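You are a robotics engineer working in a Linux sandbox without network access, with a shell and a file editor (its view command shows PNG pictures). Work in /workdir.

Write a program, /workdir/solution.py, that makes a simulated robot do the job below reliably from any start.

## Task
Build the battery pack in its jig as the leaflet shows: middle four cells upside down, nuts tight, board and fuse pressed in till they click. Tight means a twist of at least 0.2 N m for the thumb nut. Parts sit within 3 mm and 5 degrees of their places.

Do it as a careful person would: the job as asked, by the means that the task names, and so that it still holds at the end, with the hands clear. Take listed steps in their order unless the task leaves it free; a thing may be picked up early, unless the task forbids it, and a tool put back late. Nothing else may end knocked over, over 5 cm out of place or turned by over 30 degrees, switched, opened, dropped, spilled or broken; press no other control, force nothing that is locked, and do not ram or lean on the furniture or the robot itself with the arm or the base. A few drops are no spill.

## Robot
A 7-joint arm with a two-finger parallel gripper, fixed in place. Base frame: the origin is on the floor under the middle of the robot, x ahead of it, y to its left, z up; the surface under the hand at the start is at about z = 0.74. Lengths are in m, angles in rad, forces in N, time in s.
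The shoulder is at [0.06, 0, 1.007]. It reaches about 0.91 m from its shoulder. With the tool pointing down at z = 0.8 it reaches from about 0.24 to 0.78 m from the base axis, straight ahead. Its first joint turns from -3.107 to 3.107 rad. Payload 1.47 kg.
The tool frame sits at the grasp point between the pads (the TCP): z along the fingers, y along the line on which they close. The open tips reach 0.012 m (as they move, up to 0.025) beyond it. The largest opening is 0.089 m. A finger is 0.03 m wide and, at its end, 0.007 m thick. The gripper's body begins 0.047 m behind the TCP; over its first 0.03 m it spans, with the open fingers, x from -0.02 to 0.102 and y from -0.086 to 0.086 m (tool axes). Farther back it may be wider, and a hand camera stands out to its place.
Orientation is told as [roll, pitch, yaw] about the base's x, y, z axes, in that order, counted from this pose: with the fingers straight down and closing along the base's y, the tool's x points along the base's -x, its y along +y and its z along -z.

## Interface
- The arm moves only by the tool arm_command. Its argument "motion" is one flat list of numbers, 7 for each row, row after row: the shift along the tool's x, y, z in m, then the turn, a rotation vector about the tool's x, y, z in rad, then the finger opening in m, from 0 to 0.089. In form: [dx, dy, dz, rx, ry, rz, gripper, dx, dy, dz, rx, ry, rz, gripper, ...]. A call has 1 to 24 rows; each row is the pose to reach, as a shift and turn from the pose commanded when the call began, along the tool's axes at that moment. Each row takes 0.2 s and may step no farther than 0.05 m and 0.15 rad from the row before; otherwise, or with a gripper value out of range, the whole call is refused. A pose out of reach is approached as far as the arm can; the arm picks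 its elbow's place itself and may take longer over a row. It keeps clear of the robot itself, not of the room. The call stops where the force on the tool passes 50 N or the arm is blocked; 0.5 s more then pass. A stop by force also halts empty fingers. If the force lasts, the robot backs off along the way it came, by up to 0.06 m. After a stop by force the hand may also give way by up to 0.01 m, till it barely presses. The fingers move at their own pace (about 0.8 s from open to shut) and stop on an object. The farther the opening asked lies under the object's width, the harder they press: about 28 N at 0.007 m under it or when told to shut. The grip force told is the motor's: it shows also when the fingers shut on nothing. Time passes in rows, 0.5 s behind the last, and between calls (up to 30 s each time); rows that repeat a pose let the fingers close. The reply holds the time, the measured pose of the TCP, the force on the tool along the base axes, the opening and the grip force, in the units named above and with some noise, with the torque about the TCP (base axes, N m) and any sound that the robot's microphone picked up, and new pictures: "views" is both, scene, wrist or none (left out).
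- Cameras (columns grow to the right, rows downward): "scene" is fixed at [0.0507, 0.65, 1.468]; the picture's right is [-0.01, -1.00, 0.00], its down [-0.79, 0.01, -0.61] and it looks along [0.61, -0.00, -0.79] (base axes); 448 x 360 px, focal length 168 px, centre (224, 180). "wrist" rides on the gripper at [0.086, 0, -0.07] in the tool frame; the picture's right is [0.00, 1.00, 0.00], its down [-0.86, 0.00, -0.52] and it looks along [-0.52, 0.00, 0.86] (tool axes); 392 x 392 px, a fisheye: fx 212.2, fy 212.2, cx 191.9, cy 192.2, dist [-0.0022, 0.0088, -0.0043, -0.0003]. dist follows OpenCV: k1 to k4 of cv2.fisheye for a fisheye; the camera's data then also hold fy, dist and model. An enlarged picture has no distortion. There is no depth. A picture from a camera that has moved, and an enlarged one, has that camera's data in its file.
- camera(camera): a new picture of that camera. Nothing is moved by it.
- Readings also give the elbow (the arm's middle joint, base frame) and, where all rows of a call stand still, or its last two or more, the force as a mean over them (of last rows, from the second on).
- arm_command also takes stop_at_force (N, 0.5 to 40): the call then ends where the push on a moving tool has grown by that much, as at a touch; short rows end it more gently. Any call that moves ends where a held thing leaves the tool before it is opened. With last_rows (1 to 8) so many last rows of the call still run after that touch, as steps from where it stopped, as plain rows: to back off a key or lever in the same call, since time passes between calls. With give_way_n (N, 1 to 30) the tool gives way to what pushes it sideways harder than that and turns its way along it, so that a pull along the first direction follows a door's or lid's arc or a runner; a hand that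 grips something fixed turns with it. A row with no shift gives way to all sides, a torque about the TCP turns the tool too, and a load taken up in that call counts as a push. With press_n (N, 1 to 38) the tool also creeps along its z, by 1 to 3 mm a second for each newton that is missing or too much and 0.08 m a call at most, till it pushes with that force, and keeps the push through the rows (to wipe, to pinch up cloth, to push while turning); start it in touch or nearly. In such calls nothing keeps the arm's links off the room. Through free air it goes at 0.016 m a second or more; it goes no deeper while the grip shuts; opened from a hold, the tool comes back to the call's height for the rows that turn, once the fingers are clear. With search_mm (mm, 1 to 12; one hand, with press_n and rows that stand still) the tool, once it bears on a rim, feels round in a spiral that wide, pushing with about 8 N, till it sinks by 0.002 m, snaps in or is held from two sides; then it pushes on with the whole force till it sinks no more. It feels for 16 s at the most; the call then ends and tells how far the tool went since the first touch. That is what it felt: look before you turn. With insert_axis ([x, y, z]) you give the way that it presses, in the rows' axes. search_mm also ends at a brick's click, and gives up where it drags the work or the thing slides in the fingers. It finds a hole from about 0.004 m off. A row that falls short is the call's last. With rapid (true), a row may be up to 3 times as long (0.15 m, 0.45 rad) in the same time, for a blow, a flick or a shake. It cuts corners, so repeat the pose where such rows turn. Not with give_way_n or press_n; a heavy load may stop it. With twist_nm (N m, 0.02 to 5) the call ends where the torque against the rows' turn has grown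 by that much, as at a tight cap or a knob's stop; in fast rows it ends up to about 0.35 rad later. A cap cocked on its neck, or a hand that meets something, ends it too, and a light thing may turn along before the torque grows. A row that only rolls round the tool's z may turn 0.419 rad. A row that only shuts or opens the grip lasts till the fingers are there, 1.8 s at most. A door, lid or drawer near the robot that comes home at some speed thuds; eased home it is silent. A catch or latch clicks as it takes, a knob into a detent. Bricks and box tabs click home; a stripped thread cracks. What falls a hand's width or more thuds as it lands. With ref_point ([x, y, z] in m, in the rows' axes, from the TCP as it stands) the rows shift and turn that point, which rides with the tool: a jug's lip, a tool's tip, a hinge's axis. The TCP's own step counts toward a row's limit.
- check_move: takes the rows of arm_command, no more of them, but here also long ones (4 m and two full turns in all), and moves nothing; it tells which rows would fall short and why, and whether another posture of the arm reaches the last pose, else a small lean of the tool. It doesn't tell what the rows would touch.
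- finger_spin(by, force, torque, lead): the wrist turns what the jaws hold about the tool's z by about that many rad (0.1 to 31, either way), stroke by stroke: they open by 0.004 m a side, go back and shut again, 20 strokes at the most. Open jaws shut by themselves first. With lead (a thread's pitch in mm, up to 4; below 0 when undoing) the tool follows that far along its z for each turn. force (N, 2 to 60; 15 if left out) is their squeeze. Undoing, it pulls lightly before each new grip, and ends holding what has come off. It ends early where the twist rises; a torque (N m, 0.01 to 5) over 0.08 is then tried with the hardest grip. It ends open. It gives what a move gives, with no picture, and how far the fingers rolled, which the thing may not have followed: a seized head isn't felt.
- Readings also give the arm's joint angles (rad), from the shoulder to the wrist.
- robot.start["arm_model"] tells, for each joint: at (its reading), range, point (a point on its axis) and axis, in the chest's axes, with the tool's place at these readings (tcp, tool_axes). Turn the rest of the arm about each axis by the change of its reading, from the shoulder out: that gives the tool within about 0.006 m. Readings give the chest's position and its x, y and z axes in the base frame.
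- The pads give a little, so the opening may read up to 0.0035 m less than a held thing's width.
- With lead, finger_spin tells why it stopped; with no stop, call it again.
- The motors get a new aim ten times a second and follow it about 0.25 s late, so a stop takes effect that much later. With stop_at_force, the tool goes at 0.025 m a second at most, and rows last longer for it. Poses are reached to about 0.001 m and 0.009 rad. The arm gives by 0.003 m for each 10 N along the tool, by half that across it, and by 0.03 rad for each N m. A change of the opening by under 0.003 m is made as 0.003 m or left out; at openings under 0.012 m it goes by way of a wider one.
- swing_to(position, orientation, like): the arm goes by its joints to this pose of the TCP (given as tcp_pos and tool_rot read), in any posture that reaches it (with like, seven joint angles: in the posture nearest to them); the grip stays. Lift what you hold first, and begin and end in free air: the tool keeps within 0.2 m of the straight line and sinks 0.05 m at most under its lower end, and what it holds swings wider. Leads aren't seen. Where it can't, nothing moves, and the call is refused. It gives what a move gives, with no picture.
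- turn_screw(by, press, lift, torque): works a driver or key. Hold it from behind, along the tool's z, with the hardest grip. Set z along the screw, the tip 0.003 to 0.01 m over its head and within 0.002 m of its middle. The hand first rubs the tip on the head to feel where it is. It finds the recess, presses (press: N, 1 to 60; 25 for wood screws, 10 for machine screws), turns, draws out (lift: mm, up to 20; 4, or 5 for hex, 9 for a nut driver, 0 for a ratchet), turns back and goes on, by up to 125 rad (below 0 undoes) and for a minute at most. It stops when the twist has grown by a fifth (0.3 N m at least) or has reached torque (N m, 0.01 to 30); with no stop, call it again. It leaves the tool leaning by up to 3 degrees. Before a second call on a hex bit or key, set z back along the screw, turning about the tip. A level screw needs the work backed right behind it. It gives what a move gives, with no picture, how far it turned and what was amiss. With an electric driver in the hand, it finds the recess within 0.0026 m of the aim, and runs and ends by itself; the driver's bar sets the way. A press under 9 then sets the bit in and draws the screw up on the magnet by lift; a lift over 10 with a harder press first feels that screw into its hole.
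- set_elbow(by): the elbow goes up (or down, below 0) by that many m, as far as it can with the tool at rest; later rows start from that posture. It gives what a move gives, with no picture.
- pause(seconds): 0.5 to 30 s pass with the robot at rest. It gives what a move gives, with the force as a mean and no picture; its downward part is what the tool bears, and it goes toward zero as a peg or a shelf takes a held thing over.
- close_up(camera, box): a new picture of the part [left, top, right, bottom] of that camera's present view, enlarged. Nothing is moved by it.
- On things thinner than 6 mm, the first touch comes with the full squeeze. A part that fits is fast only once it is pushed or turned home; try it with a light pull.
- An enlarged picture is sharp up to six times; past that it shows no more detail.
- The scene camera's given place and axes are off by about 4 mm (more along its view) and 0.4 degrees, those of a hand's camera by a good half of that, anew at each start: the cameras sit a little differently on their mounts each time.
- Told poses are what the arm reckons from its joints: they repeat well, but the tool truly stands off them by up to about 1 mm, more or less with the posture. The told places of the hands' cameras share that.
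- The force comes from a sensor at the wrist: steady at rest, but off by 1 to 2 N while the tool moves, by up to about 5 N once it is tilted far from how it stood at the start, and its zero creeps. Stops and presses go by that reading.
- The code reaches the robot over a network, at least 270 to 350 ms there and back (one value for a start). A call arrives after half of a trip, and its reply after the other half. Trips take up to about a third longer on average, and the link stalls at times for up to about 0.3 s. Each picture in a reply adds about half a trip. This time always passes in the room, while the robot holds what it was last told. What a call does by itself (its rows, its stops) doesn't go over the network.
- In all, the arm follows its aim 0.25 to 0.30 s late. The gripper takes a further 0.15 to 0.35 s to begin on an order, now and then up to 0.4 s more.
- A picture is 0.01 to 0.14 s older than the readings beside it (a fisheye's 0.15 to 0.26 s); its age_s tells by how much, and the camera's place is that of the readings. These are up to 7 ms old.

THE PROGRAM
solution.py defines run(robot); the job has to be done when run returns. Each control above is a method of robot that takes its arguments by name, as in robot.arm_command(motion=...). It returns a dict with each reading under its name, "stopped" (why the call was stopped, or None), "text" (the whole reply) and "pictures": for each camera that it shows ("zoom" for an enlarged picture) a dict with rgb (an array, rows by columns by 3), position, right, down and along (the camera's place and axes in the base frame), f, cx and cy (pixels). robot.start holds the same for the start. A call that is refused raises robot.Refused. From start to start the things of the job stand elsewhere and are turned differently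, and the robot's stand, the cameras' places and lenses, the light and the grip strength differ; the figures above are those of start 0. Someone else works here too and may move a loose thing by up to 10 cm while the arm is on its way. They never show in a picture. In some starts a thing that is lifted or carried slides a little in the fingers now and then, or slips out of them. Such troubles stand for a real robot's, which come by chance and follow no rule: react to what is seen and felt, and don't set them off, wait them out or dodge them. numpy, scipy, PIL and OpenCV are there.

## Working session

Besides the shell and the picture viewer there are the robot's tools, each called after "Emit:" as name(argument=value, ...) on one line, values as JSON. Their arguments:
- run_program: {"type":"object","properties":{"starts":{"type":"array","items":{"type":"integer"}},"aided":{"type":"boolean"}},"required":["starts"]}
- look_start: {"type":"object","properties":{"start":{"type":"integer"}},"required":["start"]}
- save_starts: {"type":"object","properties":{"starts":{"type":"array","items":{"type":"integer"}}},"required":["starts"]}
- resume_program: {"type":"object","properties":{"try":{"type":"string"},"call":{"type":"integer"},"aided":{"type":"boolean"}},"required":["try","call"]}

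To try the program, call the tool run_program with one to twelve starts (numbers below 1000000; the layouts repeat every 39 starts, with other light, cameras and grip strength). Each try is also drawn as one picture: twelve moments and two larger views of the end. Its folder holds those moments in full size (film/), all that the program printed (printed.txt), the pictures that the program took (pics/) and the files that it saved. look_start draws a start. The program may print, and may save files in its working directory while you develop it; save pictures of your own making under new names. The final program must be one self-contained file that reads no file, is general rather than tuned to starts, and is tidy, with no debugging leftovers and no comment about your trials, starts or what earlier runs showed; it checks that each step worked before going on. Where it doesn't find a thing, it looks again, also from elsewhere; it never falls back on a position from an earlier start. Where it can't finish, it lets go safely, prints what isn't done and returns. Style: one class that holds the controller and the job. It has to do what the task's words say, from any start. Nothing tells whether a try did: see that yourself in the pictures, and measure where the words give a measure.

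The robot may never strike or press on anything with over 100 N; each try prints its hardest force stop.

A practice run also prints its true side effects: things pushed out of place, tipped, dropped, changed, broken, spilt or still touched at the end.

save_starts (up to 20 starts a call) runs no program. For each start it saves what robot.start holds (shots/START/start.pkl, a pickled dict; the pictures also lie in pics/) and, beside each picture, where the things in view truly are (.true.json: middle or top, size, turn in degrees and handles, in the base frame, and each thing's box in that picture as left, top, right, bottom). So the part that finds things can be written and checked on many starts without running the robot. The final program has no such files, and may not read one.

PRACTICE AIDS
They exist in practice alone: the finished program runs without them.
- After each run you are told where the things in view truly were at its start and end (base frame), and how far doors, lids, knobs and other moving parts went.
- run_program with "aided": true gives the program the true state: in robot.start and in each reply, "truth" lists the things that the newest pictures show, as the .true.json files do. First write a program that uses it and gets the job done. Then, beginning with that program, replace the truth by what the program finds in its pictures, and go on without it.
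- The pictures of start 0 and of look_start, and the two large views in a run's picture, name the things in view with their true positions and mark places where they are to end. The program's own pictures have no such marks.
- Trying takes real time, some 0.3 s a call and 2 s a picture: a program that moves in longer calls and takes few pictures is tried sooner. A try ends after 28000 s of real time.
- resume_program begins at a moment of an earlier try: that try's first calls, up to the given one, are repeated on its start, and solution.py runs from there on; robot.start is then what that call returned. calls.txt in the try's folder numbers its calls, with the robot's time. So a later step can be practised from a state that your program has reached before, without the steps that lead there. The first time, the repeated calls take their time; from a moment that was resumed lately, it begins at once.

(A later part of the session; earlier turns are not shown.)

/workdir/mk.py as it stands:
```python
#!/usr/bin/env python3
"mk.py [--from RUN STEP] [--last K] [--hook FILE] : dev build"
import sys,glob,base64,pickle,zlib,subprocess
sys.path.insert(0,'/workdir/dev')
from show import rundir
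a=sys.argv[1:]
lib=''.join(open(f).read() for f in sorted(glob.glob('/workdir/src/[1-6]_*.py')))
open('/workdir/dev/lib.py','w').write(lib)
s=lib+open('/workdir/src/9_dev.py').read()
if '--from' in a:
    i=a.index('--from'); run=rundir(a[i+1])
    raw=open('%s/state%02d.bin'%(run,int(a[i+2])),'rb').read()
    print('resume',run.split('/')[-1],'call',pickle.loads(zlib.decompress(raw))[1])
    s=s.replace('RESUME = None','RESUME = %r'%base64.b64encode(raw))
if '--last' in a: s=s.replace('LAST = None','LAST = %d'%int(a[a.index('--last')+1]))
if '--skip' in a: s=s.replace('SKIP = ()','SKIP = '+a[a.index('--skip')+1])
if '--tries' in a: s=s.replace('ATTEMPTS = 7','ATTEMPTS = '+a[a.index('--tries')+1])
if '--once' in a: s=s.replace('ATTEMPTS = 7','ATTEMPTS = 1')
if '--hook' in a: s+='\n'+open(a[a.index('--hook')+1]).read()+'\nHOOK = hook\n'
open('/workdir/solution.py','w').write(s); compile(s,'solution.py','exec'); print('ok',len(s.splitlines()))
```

```bash
cd /workdir; cat src/4_arm.py
```

```text
# ---------------------------------------------------------------- the job

CRUISE = TABLE + 0.135
HOVER = 0.06
AJAR = 0.05
ATTEMPTS = 7
SPARE = 0.013
RAKE = 0.012
MAP_STEP, MAP_REACH = 0.004, 1.1
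FIXED = (LEAFLET, JIG, TRAY, REST)
CARRIERS = (LID, UPPER, BOARD)
SINGLE = (*CARRIERS, LONG_STRIP, SHORT_STRIP)
ON_SURFACE = [0.01, 0.01, 0.0002, 0.002, 0.002, 0.2]
ANYHOW = [0.005, 0.005, 0.005, 0.1, 0.1, 0.2]
LEANING = [0.003, 0.003, 0.0004, 0.04, 0.04, 0.01]
IN_PLACE = [0.001, 0.001, 0.0004, 0.005, 0.005, 0.01]
GIVE = np.array([0.00015, 0.00015, 0.0003])
PROBES = [(0, 0), (1.4, 0), (-1.4, 0), (0, 1.4), (0, -1.4), (2.8, 0), (-2.8, 0), (2, 2), (-2, -2), (2, -2), (-2, 2)]
TIGHT = 0.35
SEEN = 0.45


class PackBuilder:
    """Drives the arm, keeps a map of the things on the table and builds the pack.

    A step that doesn't work out raises RuntimeError and is then tried again.
    """

    def __init__(self, robot):
        self.robot, self.arm = robot, arm_of(robot.start)
        self.things, self.shunned, self.avoided = [], [], []
        self.jig = self.held = self.grasp = self.lost = None
        self.clicked, self.idle, self.bias = False, np.zeros(3), np.zeros(3)
        self.mat = np.zeros((round(2 * MAP_REACH / MAP_STEP),) * 2, bool)
        self.note(robot.start)
        self.aim, self.opening = self.tool, OPEN
        self.lens = robot.start["pictures"]["wrist"]
        self.mount, self.mount_error = inv(self.tool) @ camera_pose(self.lens), np.eye(4)

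    # ------------------------------------------------------------ moving

    def note(self, reply):
        self.tool = pose(*reply["tcp_pos"] + self.bias)
        self.tool[:3, :3] = Rotation.from_euler("xyz", reply["tool_rot"]).as_matrix() @ FINGERS_DOWN
        self.joints, self.gap = np.array(reply["joint angles"]), reply["finger_gap"]
        self.force = np.array(reply["contact_force"])
        self.clicked |= any(sound in str(reply.get("heard")) for sound in ("snap", "click"))
        if self.held:
            self.held.pose = self.tool @ inv(self.grasp.tool)
        return reply

    def rebias(self, bias):
        """Sets by how much the tool stands off its readings. That differs with the arm's posture."""
        shift, self.bias = pose(*bias - self.bias), bias
        self.tool, self.aim = shift @ self.tool, shift @ self.aim
        if self.held:
            self.held.pose = self.tool @ inv(self.grasp.tool)

    def call(self, control, **arguments):
        """Runs one of the robot's controls that move, and notes its readings."""
        try:
            return self.note(getattr(self.robot, control)(**arguments))
        except self.robot.Refused as refusal:
            raise RuntimeError(f"{control} was refused: {refusal}") from None

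    def follow(self, way, **options):
        """Goes through these poses, a row for each. Gives the reply; "stopped" tells of a stop."""
        for first in range(0, len(way), 24):
            rows = [[*untwist(inv(self.aim) @ T), self.opening] for T in way[first:first + 24]]
            reply = self.call("arm_command", motion=np.ravel(rows).tolist(), **options)
            self.aim = way[first + len(rows) - 1]
            if reply["stopped"] or norm(self.aim[:3, 3] - self.tool[:3, 3]) > 0.002:
                self.aim = self.tool
            if reply["stopped"]:
                break
        if self.held and (self.is_empty(self.grasp) or "left the tool" in (reply["stopped"] or "")):
            self.forget(self.held)
            self.lost, self.held = self.held, None
            raise RuntimeError(f"the {self.lost.part.name} slipped out of the fingers")
        return reply

    def is_empty(self, grasp):
        """Whether the fingers have closed farther than they can with this grasp."""
        return self.gap < max(grasp.width - 0.0045, grasp.width / 4)

    def line(self, start, goal, pace):
        step = untwist(inv(start) @ goal)
        count = int(np.ceil(max(norm(step[:3]) / pace, norm(step[3:]) / 0.12, 0.5)))
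        return [start @ twist(step * k / count) for k in range(1, count + 1)]

    def move(self, goal, pace=0.03):
        """Goes straight to a pose through free air."""
        for _ in range(2):
            stopped = self.follow(self.line(self.aim, goal, pace))["stopped"]
            if stopped or norm(goal[:3, 3] - self.tool[:3, 3]) < 0.002:
                break
        if stopped or norm(goal[:3, 3] - self.tool[:3, 3]) > 0.005:
            self.shunned.append(goal)
            raise RuntimeError(f"the arm didn't get where it should: {stopped}")

    def feel(self, goal, force=6, pace=0.003):
        """Goes straight down to a pose, or till it touches something. Gives how far it stayed short."""
        self.idle = self.force
        self.follow(self.line(self.aim, goal, pace), stop_at_force=force)
        return self.tool[2, 3] - goal[2, 3]

    def way_to(self, goal):
        """The level way that the load's origin, or else the tool, has left to go to this pose of the tool."""
        return apply(goal - self.tool, inv(self.grasp.tool)[:3, 3] if self.held else np.zeros(3))[:2]

    def push(self, force, way=0.01, over=None):
        """Presses down with this force, or till the tool has sunk by way.

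        The tool gives way to the sides; only a little, if it is to stay over a pose. A load that is
        far too great is taken off straight back along the arm's strain.
        """
        floor = self.tool[2, 3] - way
        for _ in range(16):
            excess = self.force - self.idle - [0, 0, force]
            if (abs(excess[2]) < 2.5 and (over is not None or norm(excess[:2]) < 4.5)) or self.tool[2, 3] < floor:
                break
            step = self.tool[:3, :3] @ (GIVE * (excess @ self.tool[:3, :3]))
            if over is not None:
                step[:2] = 0.4 * step[:2] + 0.7 * self.way_to(over)
            step[2] = np.clip(step[2], -0.003, 0.008)
            if excess[2] > 8:
                strain = (self.tool - self.aim)[:3, 3]
                step = max(step, strain * excess[2] / (force + excess[2]), key=lambda step: step[2])
            aim = pose(*step) @ self.aim
            if not self.follow(self.line(self.aim, aim, 0.015))["stopped"]:
                self.aim = aim

    def settle(self, goal, within=0.00035):
        """Comes down to a pose anew till it is met closely, as the arm leaves out very small steps."""
        aim, self.idle = goal, self.force
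        for attempt in range(8):
            error = self.way_to(goal)
            there = abs(goal[2, 3] - self.tool[2, 3]) < MM and angle_between(goal, self.tool) < 0.007
            if there and norm(error) < within * (1 + attempt / 8):
                return
            aim = pose(*error * (0, 0.8, 0.4)[min(attempt, 2)]) @ aim
            aside = pose(0.002, -0.002, 0.006) @ aim @ pose(yaw=0.02 * (-1) ** attempt)
            self.follow([aside, aside, raised(aim, 0.005), raised(aim, 0.003), raised(aim, 0.0015), aim])
            if self.force[2] > self.idle[2] + 5:
                self.aim = aim
                self.move(raised(aim, 0.01))
                raise RuntimeError("the hand met something where there should be room")

    def grip(self, opening):
        self.opening = float(np.clip(opening, 0, OPEN))
        self.follow([self.aim])

    def spread(self, opening):
        """Sets the opening of the empty fingers, higher up if they have no room for that where they are."""
        if abs(opening - self.opening) > 0.002:
            if not self.has_room(self.aim, self.gap, opening - self.gap):
                self.rise()
            self.grip(opening)

    def aloft(self, tool):
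        """A pose over this one at which the hand and its load clear all but the leaflet, as far as it is in reach."""
        lift = max(0.0, CRUISE - self.body(tool)[:, 2].min())
        inward = self.arm.points[0, :2] - tool[:2, 3]
        for share, way in product((1, 0.6, 0.3), (0, 0.01, -0.01, 0.02, -0.02, 0.04, -0.04, 0.07, -0.07)):
            over = pose(*inward / norm(inward) * way * share, lift * share) @ tool
            if posture(self.arm, over) is not None and (not way or self.leads_away(tool, over)):
                return over
        return tool

    def swing(self, goal, splits=3):
        """Goes to a pose by the joints, by way of further poses if need be. Tells whether it found a way."""
        joints = posture(self.arm, goal)
        if joints is None:
            return False
        way = [forward(self.arm, angles)[0] for angles in np.linspace(self.joints, joints, 17)]
        if self.is_clear(way[1:-1], 0.015):
            angles = Rotation.from_matrix(goal[:3, :3] @ FINGERS_DOWN).as_euler("xyz")
            try:
                reply = self.call("swing_to", position=goal[:3, 3].tolist(), orientation=angles.tolist(),
                                  like=joints.tolist())
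            except RuntimeError:
                pass
            else:
                self.rebias(np.zeros(3))
                self.aim = self.tool if reply["stopped"] else goal
                if reply["stopped"]:
                    self.follow([self.aim])
                    raise RuntimeError(f"a swing was stopped: {reply['stopped']}")
                return True
        middle, shoulder = way[8].copy(), self.arm.points[0, :2]
        out = (way[0][:2, 3] + goal[:2, 3]) / 2 - shoulder
        middle[:2, 3] = shoulder + out * np.clip(norm(out), 0.42, 0.52) / norm(out)
        middle[2, 3] = max(way[0][2, 3], goal[2, 3]) + 0.02
        return splits > 0 and self.swing(self.aloft(middle), splits - 1) and self.swing(goal, splits - 1)

    def travel(self, goal):
        """Goes to a pose: straight where it is near and the way is clear, else up, across and down."""
        near = apart(self.aim, goal) < 0.12 and angle_between(self.aim, goal) < 0.3
        if not (near and self.is_clear(self.line(self.aim, goal, 0.01), 0.006)):
            self.rise()
            if not (self.swing(self.aloft(goal)) or self.draw_back() and self.swing(self.aloft(goal))):
                self.shunned.append(goal)
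                raise RuntimeError("there is no clear way to a pose")
        if norm(untwist(inv(self.aim) @ goal)) > 1e-4:
            self.move(goal)

    def draw_back(self):
        """Draws the hand straight back towards the robot, out of a tight place. Tells whether there was a way."""
        inward = self.arm.points[0, :2] - self.aim[:2, 3]
        for length, turn in product((0.15, 0.07), (0, 0.5, -0.5, 1, -1)):
            goal = pose(*apply(pose(yaw=turn), [*inward / norm(inward) * length, 0.02])) @ self.aim
            if posture(self.arm, goal) is not None and self.leads_away(self.aim, goal):
                self.move(goal)
                return True
        return False

    def rise(self):
        over = self.aloft(self.aim)
        if over[2, 3] > self.aim[2, 3] + 0.005:
            self.move(over)

    # ------------------------------------------------------------ room for the hand

    def body(self, tool):
        """Points on the hand and on what it holds, with the tool at this pose."""
        points = list(hand_skin(round(self.gap, 3)))
        if self.held:
            points.append(apply(inv(self.grasp.tool), self.held.part.skin))
        return apply(tool, np.vstack(points))

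    def room(self, points, own=None):
        """The least distance, up to 3 cm, of these points from the table and the things on the map."""
        least = min(0.03, points[:, 2].min() - TABLE)
        for thing in self.things:
            if thing is not own and thing is not self.held and thing.part is not TUMBLED:
                ends = apply(thing.pose, thing.part.corners)
                near = points[((points > ends.min(0) - least) & (points < ends.max(0) + least)).all(1)]
                if len(near):
                    near = apply(inv(thing.pose), near)
                    least = min(least, *[distance_to(solid, near).min() for solid in thing.part.solids])
        return least

    def is_clear(self, way, margin):
        return all(self.room(self.body(tool)) > margin for tool in way)

    def leads_away(self, start, goal):
        """Whether the straight way from a pose is clear, or at least no tighter than its start."""
        return self.is_clear(self.line(start, goal, 0.01), min(0.01, self.room(self.body(start)) - MM))

    def has_room(self, tool, width, spare, own=None):
        """Whether the hand, gripping this width and opened by spare, keeps clear of everything."""
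        for gap in (width + spare, width):
            fingers, rest = (apply(tool, points) for points in hand_skin(round(gap, 3)))
            if self.room(fingers + [0, 0, 0.0015], own) < 0.002 or self.room(rest, own) < 0.007:
                return False
        return True

    def reaches(self, tool):
        """Whether the arm gets to this pose and to the one from which it comes down to it."""
        if any(apart(tool, bad) < 0.02 and angle_between(tool, bad) < 0.1 for bad in self.shunned):
            return False
        low = posture(self.arm, tool)
        high = None if low is None else posture(self.arm, raised(tool, HOVER))
        return high is not None and np.abs(high - low).max() < 0.8

    def is_smooth(self, way):
        """Whether the arm goes through these poses without a jump in its posture."""
        postures = list(takewhile(lambda joints: joints is not None, (posture(self.arm, tool) for tool in way)))
        return len(postures) == len(way) and np.abs(np.diff(postures, axis=0)).max() < 0.35

    @contextmanager
    def kept_free(self, T):
        """Keeps as much room free at this pose as the finished pack takes."""
        pack = self.add(PACK, T)
        try:
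            yield
        finally:
            self.forget(pack)

    def equals(self, part, T):
        """The poses that a part's symmetry makes the same as T."""
        return [T @ pose(yaw=yaw) for yaw in turns((part.symmetry or 24) if upright(T) else 1)]

    def ways_to_take(self, thing, grasps, shift=np.eye(4)):
        """The poses of a (shifted) thing, grasps and openings with which the hand can take it, best first."""
        for grasp in grasps:
            poses = [T for T in self.equals(thing.part, shift @ thing.pose) if self.reaches(T @ grasp.tool)]
            poses.sort(key=lambda T: angle_between(T @ grasp.tool, self.aim))
            for spare, T in product((SPARE + 0.005, SPARE, SPARE - 0.006), poses):
                if self.has_room(T @ grasp.tool, grasp.width, spare, thing):
                    yield T, grasp, min(spare, SPARE)

    def on_map(self, places):
        return tuple(np.moveaxis(np.clip((places + MAP_REACH) / MAP_STEP, 0, len(self.mat) - 1).astype(int), -1, 0))

    def footprints(self):
        """The things that aren't in the hand, each with its outline on the map."""
        for thing in self.things:
            if thing is not self.held:
                corners = (apply(thing.pose, thing.part.corners)[:, 1::-1] + MAP_REACH) / MAP_STEP
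                yield thing, cv2.convexHull(corners.astype(np.int32))

    def free_spots(self, size):
        """Places on the mat with this much room around them, and for each how cramped and remote it is."""
        free = self.mat.astype(np.uint8)
        for _, hull in self.footprints():
            cv2.fillConvexPoly(free, hull, 0)
        for spot in self.avoided:
            cv2.circle(free, [int(v) for v in (spot[::-1] + MAP_REACH) / MAP_STEP], 3, 0, -1)
        room = cv2.distanceTransform(free, cv2.DIST_L2, 5)[::4, ::4] * MAP_STEP
        spots, room = np.argwhere(room > size) * 4 * MAP_STEP - MAP_REACH, room[room > size]
        radius = norm(spots - self.arm.points[0, :2], axis=1)
        cost = 0.05 * norm(spots - self.jig.pose[:2, 3], axis=1) - np.minimum(room, 0.08)
        easy = (radius > 0.31) & (radius < 0.7)
        return spots[easy], (cost + 0.5 * np.maximum(radius - 0.6, 0))[easy]

    def roll_risk(self, spots, ways):
        """For each spot and way, how likely a thing that rolls from there is to leave the table or the arm's reach."""
        mat = cv2.morphologyEx(self.mat.astype(np.uint8), cv2.MORPH_CLOSE, np.ones((5, 5)))
        onward = np.where(mat, 0.98, 1.0)
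        for thing, hull in sorted(self.footprints(), key=lambda entry: entry[0].part in FIXED + CARRIERS):
            share = 0 if thing.part in FIXED + CARRIERS else 0.93
            cv2.polylines(cv2.fillConvexPoly(onward, hull, share), [hull], True, share, 5)
        steps = np.c_[np.cos(ways), np.sin(ways)][:, None] * np.arange(0, 0.6, 0.006)[:, None]
        points = spots[:, None, None] + steps
        onward = onward[self.on_map(points)]
        off = (onward == 1) | (norm(points - self.arm.points[0, :2], axis=-1) > 0.8)
        return (np.cumprod(onward, -1) * off).max(-1)
```

```bash
cd /workdir; ./mk.py --last 15
```

```text
ok 2431
```

Emit:
run_program(starts=[30,211,34,37], aided=true)

```text
start 30: the program ran to its end; ended at 857 s after 448 calls; force stops 0; side effects: none; picture: runs/063_start30/film.png
truly, at the start (base frame, m): round cell middle [0.17, 0.64, 0.779], turned -149.0 degrees; round cell middle [0.178, 0.599, 0.779], turned -102.0 degrees; round cell middle [0.186, 0.557, 0.779], turned -55.0 degrees; round cell middle [0.194, 0.516, 0.779], turned -148.0 degrees; round cell middle [0.211, 0.648, 0.779], turned -101.0 degrees; round cell middle [0.219, 0.607, 0.779], turned -54.0 degrees; round cell middle [0.227, 0.565, 0.779], turned -147.0 degrees; round cell middle [0.235, 0.524, 0.779], turned -100.0 degrees; round cell middle [0.252, 0.656, 0.779], turned -53.0 degrees; round cell middle [0.26, 0.615, 0.779], turned -146.0 degrees; round cell middle [0.268, 0.573, 0.779], turned -99.0 degrees; round cell middle [0.276, 0.532, 0.779], turned -52.0 degrees; upper cell holder middle [0.538, 0.03, 0.747], turned -51.0 degrees; long copper strip middle [0.25, 0.311, 0.75], turned 105.0 degrees; short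 copper strip middle [0.605, 0.235, 0.75], turned 23.0 degrees; clamp lid middle [0.603, 0.108, 0.76], turned -43.0 degrees
truly, at the end (base frame, m): round cell middle [0.467, 0.293, 0.789], turned -144.0 degrees; round cell middle [0.484, 0.311, 0.789], turned -116.0 degrees; upper cell holder middle [0.432, 0.347, 0.819], turned -45.0 degrees; long copper strip middle [0.414, 0.365, 0.834], turned -45.0 degrees; short copper strip middle [0.467, 0.311, 0.834], turned -45.0 degrees; clamp lid middle [0.603, 0.108, 0.76], turned -43.0 degrees; thumb nut middle [0.109, 0.468, 0.747], turned -47.0 degrees; thumb nut middle [0.138, 0.392, 0.747], turned -33.0 degrees; fused circuit board middle [0.798, 0.222, 0.749], turned -140.0 degrees; lower cell holder middle [0.431, 0.347, 0.794], turned -45.0 degrees; leaflet middle [0.633, 0.478, 0.873], turned -53.0 degrees; lid rest middle [0.625, 0.088, 0.749], turned -43.0 degrees; twelve-well cell stand middle [0.223, 0.586, 0.751], turned -79.0 degrees
[448] == end call 448 t 856.5 cpu 42

start 211: the program ran to its end; ended at 1349 s after 821 calls; force stops 0; side effects: none; picture: runs/063_start211/film.png
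truly, at the start (base frame, m): round cell middle [0.135, 0.652, 0.779], turned -125.0 degrees; round cell middle [0.159, 0.617, 0.779], turned -78.0 degrees; round cell middle [0.183, 0.583, 0.779], turned -31.0 degrees; round cell middle [0.208, 0.549, 0.779], turned -124.0 degrees; round cell middle [0.169, 0.676, 0.779], turned -77.0 degrees; round cell middle [0.193, 0.642, 0.779], turned -30.0 degrees; round cell middle [0.218, 0.607, 0.779], turned -123.0 degrees; round cell middle [0.242, 0.573, 0.779], turned -76.0 degrees; round cell middle [0.296, 0.785, 0.775], turned -61.0 degrees; round cell middle [0.228, 0.666, 0.779], turned -122.0 degrees; round cell middle [0.252, 0.631, 0.779], turned -75.0 degrees; round cell middle [0.276, 0.597, 0.779], turned -28.0 degrees; upper cell holder middle [0.51, 0.092, 0.747], turned -50.0 degrees; long copper strip middle [0.323, 0.406, 0.75], turned 140.0 degrees; short copper strip middle [0.349, 0.253, 0.75], turned 81.0 degrees; clamp lid middle [0.552, 0.184, 0.76], turned -45.0 degrees
truly, at the end (base frame, m): round cell middle [0.468, 0.365, 0.789], turned -125.0 degrees; round cell middle [0.485, 0.382, 0.789], turned -80.0 degrees; upper cell holder middle [0.432, 0.417, 0.819], turned -45.0 degrees; long copper strip middle [0.414, 0.436, 0.834], turned -45.0 degrees; short copper strip middle [0.467, 0.381, 0.834], turned -45.0 degrees; clamp lid middle [0.552, 0.184, 0.76], turned -45.0 degrees; thumb nut middle [0.126, 0.507, 0.747], turned -12.0 degrees; thumb nut middle [0.211, 0.398, 0.747], turned -51.0 degrees; fused circuit board middle [0.67, 0.243, 0.749], turned 11.0 degrees; flat fuse middle [0.428, 0.314, 0.742], turned 44.0 degrees; lower cell holder middle [0.432, 0.418, 0.794],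 turned -45.0 degrees; lid rest middle [0.574, 0.162, 0.749], turned -45.0 degrees; leaflet middle [0.582, 0.657, 0.873], turned -39.0 degrees; twelve-well cell stand middle [0.206, 0.624, 0.751], turned -55.0 degrees
[580] short strip: the short copper strip doesn't go in
[631] short strip: there is no room to take the short copper strip
[742] short strip: the short copper strip doesn't go in
[819] == end call 819 t 1348.1 cpu 76

start 34: the program ran to its end; ended at 887 s after 449 calls; force stops 0; side effects: none; picture: runs/063_start34/film.png
truly, at the start (base frame, m): round cell middle [0.03, 0.552, 0.775], turned 29.0 degrees; round cell middle [0.186, 0.562, 0.779], turned -57.0 degrees; round cell middle [0.221, 0.539, 0.779], turned -10.0 degrees; round cell middle [0.256, 0.515, 0.779], turned -103.0 degrees; round cell middle [0.175, 0.621, 0.779], turned -56.0 degrees; round cell middle [0.21, 0.597, 0.779], turned -9.0 degrees; round cell middle [0.245, 0.573, 0.779], turned -102.0 degrees; round cell middle [0.279, 0.55, 0.779], turned -55.0 degrees; round cell middle [0.199, 0.655, 0.779], turned -8.0 degrees; round cell middle [0.234, 0.632, 0.779], turned -101.0 degrees; round cell middle [0.268, 0.608, 0.779], turned -54.0 degrees; round cell middle [0.303, 0.584, 0.779], turned -7.0 degrees; upper cell holder middle [0.446, 0.053, 0.747], turned 141.0 degrees; long copper strip middle [0.378, 0.26, 0.75], turned -130.0 degrees; short copper strip middle [0.257, 0.387, 0.75], turned 54.0 degrees; clamp lid middle [0.591, 0.108, 0.76], turned -57.0 degrees
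truly, at the end (base frame, m): round cell middle [0.485, 0.311, 0.789], turned -71.0 degrees; round cell middle [0.467, 0.294, 0.789], turned -3.0 degrees; upper cell holder middle [0.432, 0.346, 0.819], turned -45.0 degrees; long copper strip middle [0.414, 0.365, 0.834], turned -45.0 degrees; short copper strip middle [0.467, 0.311, 0.834], turned -45.0 degrees; clamp lid middle [0.591, 0.108, 0.76], turned -57.0 degrees; thumb nut middle [0.203, 0.432, 0.747], turned -62.0 degrees; thumb nut middle [0.29, 0.294, 0.747], turned 134.0 degrees; fused circuit board middle [0.54, 0.351, 0.749], turned -53.0 degrees; flat fuse middle [0.721, 0.287, 0.742], turned -116.0 degrees; lower cell holder middle [0.431, 0.346, 0.794], turned -45.0 degrees; leaflet middle [0.603, 0.548, 0.873], turned -33.0 degrees; lid rest middle [0.607, 0.083, 0.749], turned -57.0 degrees; twelve-well cell stand middle [0.227, 0.585, 0.751], turned -34.0 degrees
[449] == end call 449 t 886.1 cpu 37

start 37: the program ran to its end; ended at 1218 s after 680 calls; force stops 0; side effects: none; picture: runs/063_start37/film.png
truly, at the start (base frame, m): round cell middle [0.2, 0.574, 0.779], turned -126.0 degrees; round cell middle [0.224, 0.539, 0.779], turned -79.0 degrees; round cell middle [0.247, 0.504, 0.779], turned -32.0 degrees; round cell middle [0.27, 0.469, 0.779], turned -125.0 degrees; round cell middle [0.235, 0.597, 0.779], turned -78.0 degrees; round cell middle [0.258, 0.562, 0.779], turned -31.0 degrees; round cell middle [0.282, 0.527, 0.779], turned -124.0 degrees; round cell middle [0.305, 0.493, 0.779], turned -77.0 degrees; round cell middle [0.27, 0.621, 0.779], turned -30.0 degrees; round cell middle [0.293, 0.586, 0.779], turned -123.0 degrees; round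 cell middle [0.317, 0.551, 0.779], turned -76.0 degrees; round cell middle [0.34, 0.516, 0.779], turned -29.0 degrees; upper cell holder middle [0.507, 0.005, 0.747], turned -43.0 degrees; long copper strip middle [0.28, 0.288, 0.75], turned 38.0 degrees; short copper strip middle [0.377, 0.18, 0.75], turned -111.0 degrees; clamp lid middle [0.566, 0.137, 0.76], turned -35.0 degrees
truly, at the end (base frame, m): round cell middle [0.467, 0.294, 0.789], turned -124.0 degrees; round cell middle [0.485, 0.311, 0.789], turned -96.0 degrees; upper cell holder middle [0.431, 0.347, 0.819], turned -45.0 degrees; long copper strip middle [0.413, 0.365, 0.834], turned 135.0 degrees; short copper strip middle [0.466, 0.311, 0.834], turned 135.0 degrees; clamp lid middle [0.566, 0.137, 0.76], turned -35.0 degrees; thumb nut middle [0.235, 0.403, 0.747], turned -64.0 degrees; thumb nut middle [0.167, 0.472, 0.747], turned -77.0 degrees; fused circuit board middle [0.729, 0.211, 0.749], turned 174.0 degrees; flat fuse middle [0.541, 0.387, 0.749], turned -91.0 degrees; lower cell holder middle [0.431, 0.347, 0.794], turned -45.0 degrees; lid rest middle [0.59, 0.12, 0.749], turned -35.0 degrees; leaflet middle [0.54, 0.613, 0.873], turned -43.0 degrees; twelve-well cell stand middle [0.27, 0.545, 0.751], turned -56.0 degrees
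[131] cell 5: the cell slipped out of the fingers
[463] long strip: the fingers didn't close on the long copper strip
[572] long strip: the long copper strip doesn't go in
[634] short strip: the hand met something where there should be room
[678] == end call 678 t 1217.5 cpu 58
```

```bash
cd /workdir; for r in runs/063_*; do echo $r; grep -E "strip" $r/fits.txt | sed 's/copper strip//' | cut -c1-170; done
```

```text
runs/063_start211
  [56] measure long  share 1.00 change [ 0.5 -0.6  2. ] [-0.4 -0.3  0.1] at [0.3234 0.4065 0.752 ] | vs long copper  [0.4 0.5 2. ] tilt 0
  [66] hold long  share 0.93 change [ 0.  -0.2  0.2] [ 0.  -0.1 -0. ] at [0.5329 0.4687 0.8099] | vs long copper  [0.9 0.7 1.9] tilt 1
  [456] measure long  share 1.00 change [0.  0.1 2. ] [-0.1 -0.4 -0.2] at [0.532  0.4682 0.752 ] | vs long copper  [-0.   0.2  2. ] tilt 0
  [465] hold long  share 0.84 change [-0.1 -0.1  0.5] [ 0. -0.  0.] at [0.4138 0.4352 0.8466] | vs long copper  [-0.2  0.2  1.6] tilt 0
  [472] sits long  share 1.00 change [0.  0.4 0.1] [ 0. -0. -0.] at [0.4141 0.4357 0.8351] | vs long copper  [0.1 0.7 1.1] tilt 0
  [477] measure short  share 0.74 change [ 0.3 -1.2  0.1] [-0.  -0.  -0.1] at [0.3496 0.2528 0.7501] | vs short copper [ 0.6 -0.2  0.1] tilt 0
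  [486] hold short  share 0.85 change [18.8  0.2 -6.2] [-0.6  0.3  0.1] at [0.4811 0.3685 0.8517] | vs short copper [ 13.1 -13.5   5.7] tilt 0
  [489] hold short  share 0.94 change [-17.4  -0.2   4.5] [ 0.3 -1.  -0.1] at [0.4558 0.3943 0.8414] | vs short copper [ 1.8 -0.7  1.4] tilt 0
  [492] hold short  share 0.85 change [18.8 -0.2 -6.5] [0.6 0.  0.1] at [0.4807 0.3684 0.8516] | vs short copper [ 14.7 -13.6   7.6] tilt 1
  [583] hold short  share 1.00 change [-19.    0.2   5.8] [-0.3 -1.4 -0. ] at [0.4536 0.3938 0.8799] | vs short copper [ 1.6 -0.2  1.9] tilt 1
  [589] hold short  share 1.00 change [-0.1  0.1  0.1] [-0.  0.  0.] at [0.3242 0.3565 0.8095] | vs short copper [ 1.2 -0.5  1.5] tilt 1
  [601] measure short  share 1.00 change [0.2 0.5 1.3] [ 0.2  0.4 -0.1] at [0.3242 0.3564 0.7513] | vs short copper [0.2 0.4 1.3] tilt 0
  [605] measure short  share 1.00 change [0.  0.1 0. ] [ 0.  0. -0.] at [0.3243 0.3565 0.7513] | vs short copper [0.3 0.5 1.3] tilt 0
  [611] measure short  share 1.00 change [-0.1  0.2  0. ] [0. 0. 0.] at [0.3241 0.3567 0.7513] | vs short copper [0.1 0.7 1.3] tilt 0
  [620] hold short  share 1.00 change [-0.3 -0.  -0.1] [-0. -0.  0.] at [0.3082 0.3719 0.8099] | vs short copper [0.2 0.9 0.9] tilt 0
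  [631] measure short  share 1.00 change [ 0.2 -0.5  1.2] [0.4 0.4 0.1] at [0.3083 0.3714 0.7512] | vs short copper [0.3 0.4 1.2] tilt 0
  [639] measure short  share 1.00 change [ 0.  -0.3  0.1] [0. 0. 0.] at [0.3083 0.3712 0.7513] | vs short copper [0.3 0.2 1.3] tilt 0
  [648] hold short  share 0.85 change [18.8 -0.3 -6. ] [ 1.1  0.1 -0. ] at [0.4815 0.3684 0.852 ] | vs short copper [ 14.5 -12.6   8. ] tilt 1
  [651] hold short  share 0.72 change [-15.    0.3   0.4] [-1.3 -0.9  0. ] at [0.4567 0.3919 0.845 ] | vs short copper [ 3.7 -3.1  7. ] tilt 2
  [654] hold short  share 0.73 change [12.8  0.5  2.2] [-1.2 -0.8 -0. ] at [0.476  0.3718 0.8439] | vs short copper [ 12.  -12.2   4.9] tilt 1
  [745] hold short  share 0.83 change [-16.1  -0.3   3. ] [ 0.9  0.3 -0. ] at [0.4568 0.3927 0.8815] | vs short copper [ 0.8 -0.3  1.5] tilt 2
  [750] hold short  share 1.00 change [-0.1  0.   0. ] [-0.  0. -0.] at [0.3246 0.3558 0.81  ] | vs short copper [ 1.6 -0.2  2. ] tilt 1
  [761] measure short  share 0.74 change [-0.7  0.6  0. ] [ 0.   0.  -0.1] at [0.3233 0.3566 0.75  ] | vs short copper [0.3 0.6 0. ] tilt 0
  [768] measure short  share 0.98 change [0.1 0.2 0.1] [ 0.  0. -0.] at [0.3234 0.3568 0.7501] | vs short copper [0.4 0.8 0.1] tilt 0
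  [777] hold short  share 1.00 change [-0.  -0.1 -0.5] [ 0. -0.  0.] at [0.3239 0.3558 0.8105] | vs short copper [0.9 0.8 0.5] tilt 0
  [788] measure short  share 0.74 change [ 0.1 -0.2  0.1] [0.  0.  0.1] at [0.3241 0.3558 0.7501] | vs short copper [0.1 0.8 0.1] tilt 0
  [797] hold short  share 0.77 change [18.7 -0.4 -6. ] [ 1.3  1.  -0.1] at [0.4812 0.3691 0.8519] | vs short copper [ 13.2 -12.9   5.9] tilt 0
  [800] hold short  share 0.78 change [-15.6   0.3   1.5] [-1.3 -0.9  0. ] at [0.4564 0.3923 0.8445] | vs short copper [ 2.4 -1.7  4.5] tilt 2
  [803] hold short  share 0.72 change [-1.8  0.1  3. ] [-0.4 -0.5 -0. ] at [0.4661 0.3834 0.8434] | vs short copper [ 1.1 -0.6  1.4] tilt 0
  [819] sits short  share 0.74 change [-0.3 -0.1  0.3] [ 0.   0.  -0.1] at [0.4672 0.3814 0.8352] | vs short copper [0.2 0.4 1.2] tilt 0
runs/063_start30
  [408] measure long  share 1.00 change [-0.8  0.3  0.1] [0.  0.  0.3] at [0.2502 0.31   0.7501] | vs long copper  [ 0.2 -1.   0.1] tilt 0
  [417] hold long  share 0.91 change [-0.3 -0.2 -0.3] [ 0.  -0.  -0.1] at [0.414 0.363 0.846] | vs long copper  [ 0. -1.  1.] tilt 1
  [424] sits long  share 1.00 change [0.7 0.4 0.2] [ 0.   0.  -0.1] at [0.4145 0.3644 0.8347] | vs long copper  [ 0.5 -0.6  0.7] tilt 0
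  [429] measure short  share 1.00 change [-0.3  0.   0.1] [-0.   0.  -1.9] at [0.6049 0.2344 0.7501] | vs short copper [-0.1 -0.6  0.1] tilt 0
  [438] hold short  share 0.75 change [ 0.1 -0.3 -0.2] [ 0. -0.  0.] at [0.4679 0.3101 0.8456] | vs short copper [-0.1  0.1  0.6] tilt 1
  [448] sits short  share 1.00 change [ 0.3 -0.2  0.1] [0.1 0.1 0.1] at [0.4675 0.31   0.8346] | vs short copper [ 0.5 -1.   0.6] tilt 0
runs/063_start34
  [408] measure long  share 1.00 change [-1.2 -0.8  0.1] [0.  0.  0.1] at [0.378  0.2604 0.7501] | vs long copper  [0.  0.4 0.1] tilt 0
  [417] hold long  share 0.96 change [-0.  -0.2 -0.1] [ 0.  -0.  -0.1] at [0.4138 0.3637 0.8447] | vs long copper  [-0.2 -0.3 -0.3] tilt 0
  [428] sits long  share 1.00 change [0.5 0.3 0.1] [ 0.   0.  -0.1] at [0.4145 0.3646 0.834 ] | vs long copper  [ 0.5 -0.4 -0. ] tilt 0
  [433] measure short  share 1.00 change [ 0.2 -1.6  0.1] [-0.   0.  -1.1] at [0.2577 0.3869 0.7501] | vs short copper [ 0.7 -0.1  0.1] tilt 0
  [442] hold short  share 0.67 change [ 0.1  0.1 -0.3] [-0. -0. -0.] at [0.4674 0.3108 0.8455] | vs short copper [ 0.4 -0.2  0.5] tilt 0
  [449] sits short  share 0.78 change [ 0.3 -0.1  0.2] [0.  0.  0.1] at [0.4678 0.3105 0.8341] | vs short copper [ 0.8 -0.5  0.1] tilt 0
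runs/063_start37
  [458] measure long  share 1.00 change [-0.3 -0.8  0.1] [-0.  0.  0.] at [0.2802 0.288  0.7501] | vs long copper  [ 0.2 -0.   0.1] tilt 0
  [478] measure long  share 1.00 change [-0.3 -0.3  0.1] [-0.   0.   0.1] at [0.2918 0.2224 0.7501] | vs long copper  [-0.2  0.4  0.1] tilt 0
  [487] hold long  share 0.85 change [ 0.2  0.1 -0.2] [-0.  -0.  -0.2] at [0.4129 0.3651 0.8453] | vs long copper  [-0.1  0.1  0.3] tilt 1
  [575] hold long  share 0.96 change [11.9  0.   5.5] [-0.1  1.  -0. ] at [0.4033 0.3726 0.8794] | vs long copper  [-8.7  8.6  0.4] tilt 1
  [581] hold long  share 0.73 change [-0.   0.1 -0.1] [-0.  0. -0.] at [0.4687 0.4522 0.8099] | vs long copper  [-8.3  9.2 -0.1] tilt 0
  [593] measure long  share 1.00 change [ 0.6 -0.3  0. ] [0.  0.  0.1] at [0.4764 0.4435 0.75  ] | vs long copper  [-0.6  0.5  0. ] tilt 0
  [601] hold long  share 0.93 change [-0.2  0.1  0.1] [-0.  -0.  -0.1] at [0.4138 0.3647 0.8451] | vs long copper  [-0.2  0.7  0.1] tilt 0
  [610] sits long  share 1.00 change [-0.6 -0.1  0.1] [-0.   0.   0.1] at [0.4123 0.3649 0.8343] | vs long copper  [-0.7  0.9  0.3] tilt 0
  [615] measure short  share 1.00 change [ 0.1 -1.   0.1] [-0.   0.   0.2] at [0.3771 0.1804 0.7501] | vs short copper [0.1 0.4 0.1] tilt 0
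  [624] hold short  share 0.85 change [18.8 -0.1 -6.9] [0.5 0.2 0.1] at [0.4801 0.2986 0.8517] | vs short copper [ 13.1 -12.4   6.7] tilt 0
  [627] hold short  share 0.92 change [-10.4  -0.4  -5.5] [0.5 0.1 0. ] at [0.4596 0.3191 0.8508] | vs short copper [ 6.6 -4.9 12.8] tilt 0
  [632] hold short  share 0.89 change [ 2.  -0.2 -4.9] [0.1 0.1 0.2] at [0.4685 0.3107 0.8499] | vs short copper [ 7.5 -5.3 13.9] tilt 4
  [637] hold short  share 0.18 change [ 0. -0.  0.] [ 0. -0. -0.] at [0.4669 0.3111 0.8957] | vs short copper [ 7.9 -5.9 13.7] tilt 4
  [642] hold short  share 0.29 change [-0.  0. -0.] [ 0.  0. -0.] at [0.4844 0.4369 0.8095] | vs short copper [ 7.4 -5.1 13.5] tilt 4
  [655] measure short  share 1.00 change [-0.5  1.2  0.1] [-0.   0.  92.5] at [0.4762 0.4428 0.7501] | vs short copper [-0.8  0.8  0.1] tilt 0
  [661] measure short  share 1.00 change [ 0.1 -0.2  0.1] [ 0.   0.  -0.1] at [0.4763 0.4426 0.7501] | vs short copper [-0.7  0.6  0.1] tilt 0
  [670] hold short  share 0.75 change [-0.  -0.1 -0.2] [ 0.   0.  -0.1] at [0.4671 0.3121 0.8452] | vs short copper [0.1 1.1 0.2] tilt 0
  [678] sits short  share 0.98 change [ 0.1 -0.3  0.1] [0.1 0.1 0. ] at [0.4667 0.3113 0.8343] | vs short copper [0.7 0.3 0.3] tilt 0
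```

```bash
cd /workdir; python3 - <<'E'
import cv2,numpy as np,glob
fs=['runs/063_start211/d0486_hold_0.jpg','runs/063_start211/d0489_hold_0.jpg','runs/063_start211/d0651_hold_0.jpg','runs/063_start37/d0487_hold_0.jpg','runs/063_start37/d0575_hold_0.jpg','runs/063_start37/d0627_hold_0.jpg']
ims=[cv2.resize(cv2.imread(f),(600,600)) for f in fs]
cv2.imwrite('pics/a.png',np.vstack([np.hstack(ims[:3]),np.hstack(ims[3:])]))
E
sed -n '/\[487\]/,/\[575\]/p' runs/063_start37/dbg.txt | cut -c1-220 | head -50; grep -n "step 14" -A12 runs/063_start37/dbg.txt | cut -c1-220
```

```text
37:== step 14 long strip call 452 t 860.9 cpu 46
38-long strip: the fingers didn't close on the long copper strip
39-   insert long copper strip drop 0.0 probe 0 0 short 0.006
40-   insert long copper strip drop 0.0 probe 1.4 0 short 0.0058
41-   insert long copper strip drop 0.0 probe -1.4 0 short 0.007
42-   insert long copper strip drop 0.0 probe 0 1.4 short 0.0056
43-   insert long copper strip drop 0.0 probe 0 -1.4 short 0.0063
44-   insert long copper strip drop 0.0 probe 2.8 0 short 0.0082
45-   insert long copper strip drop 0.0 probe -2.8 0 short 0.0069
46-   insert long copper strip drop 0.0 probe 2 2 short 0.0056
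47-   insert long copper strip drop 0.0 probe -2 -2 short 0.0081
48-   insert long copper strip drop 0.0 probe 2 -2 short 0.0062
49-   insert long copper strip drop 0.0 probe -2 2 short 0.0066
```

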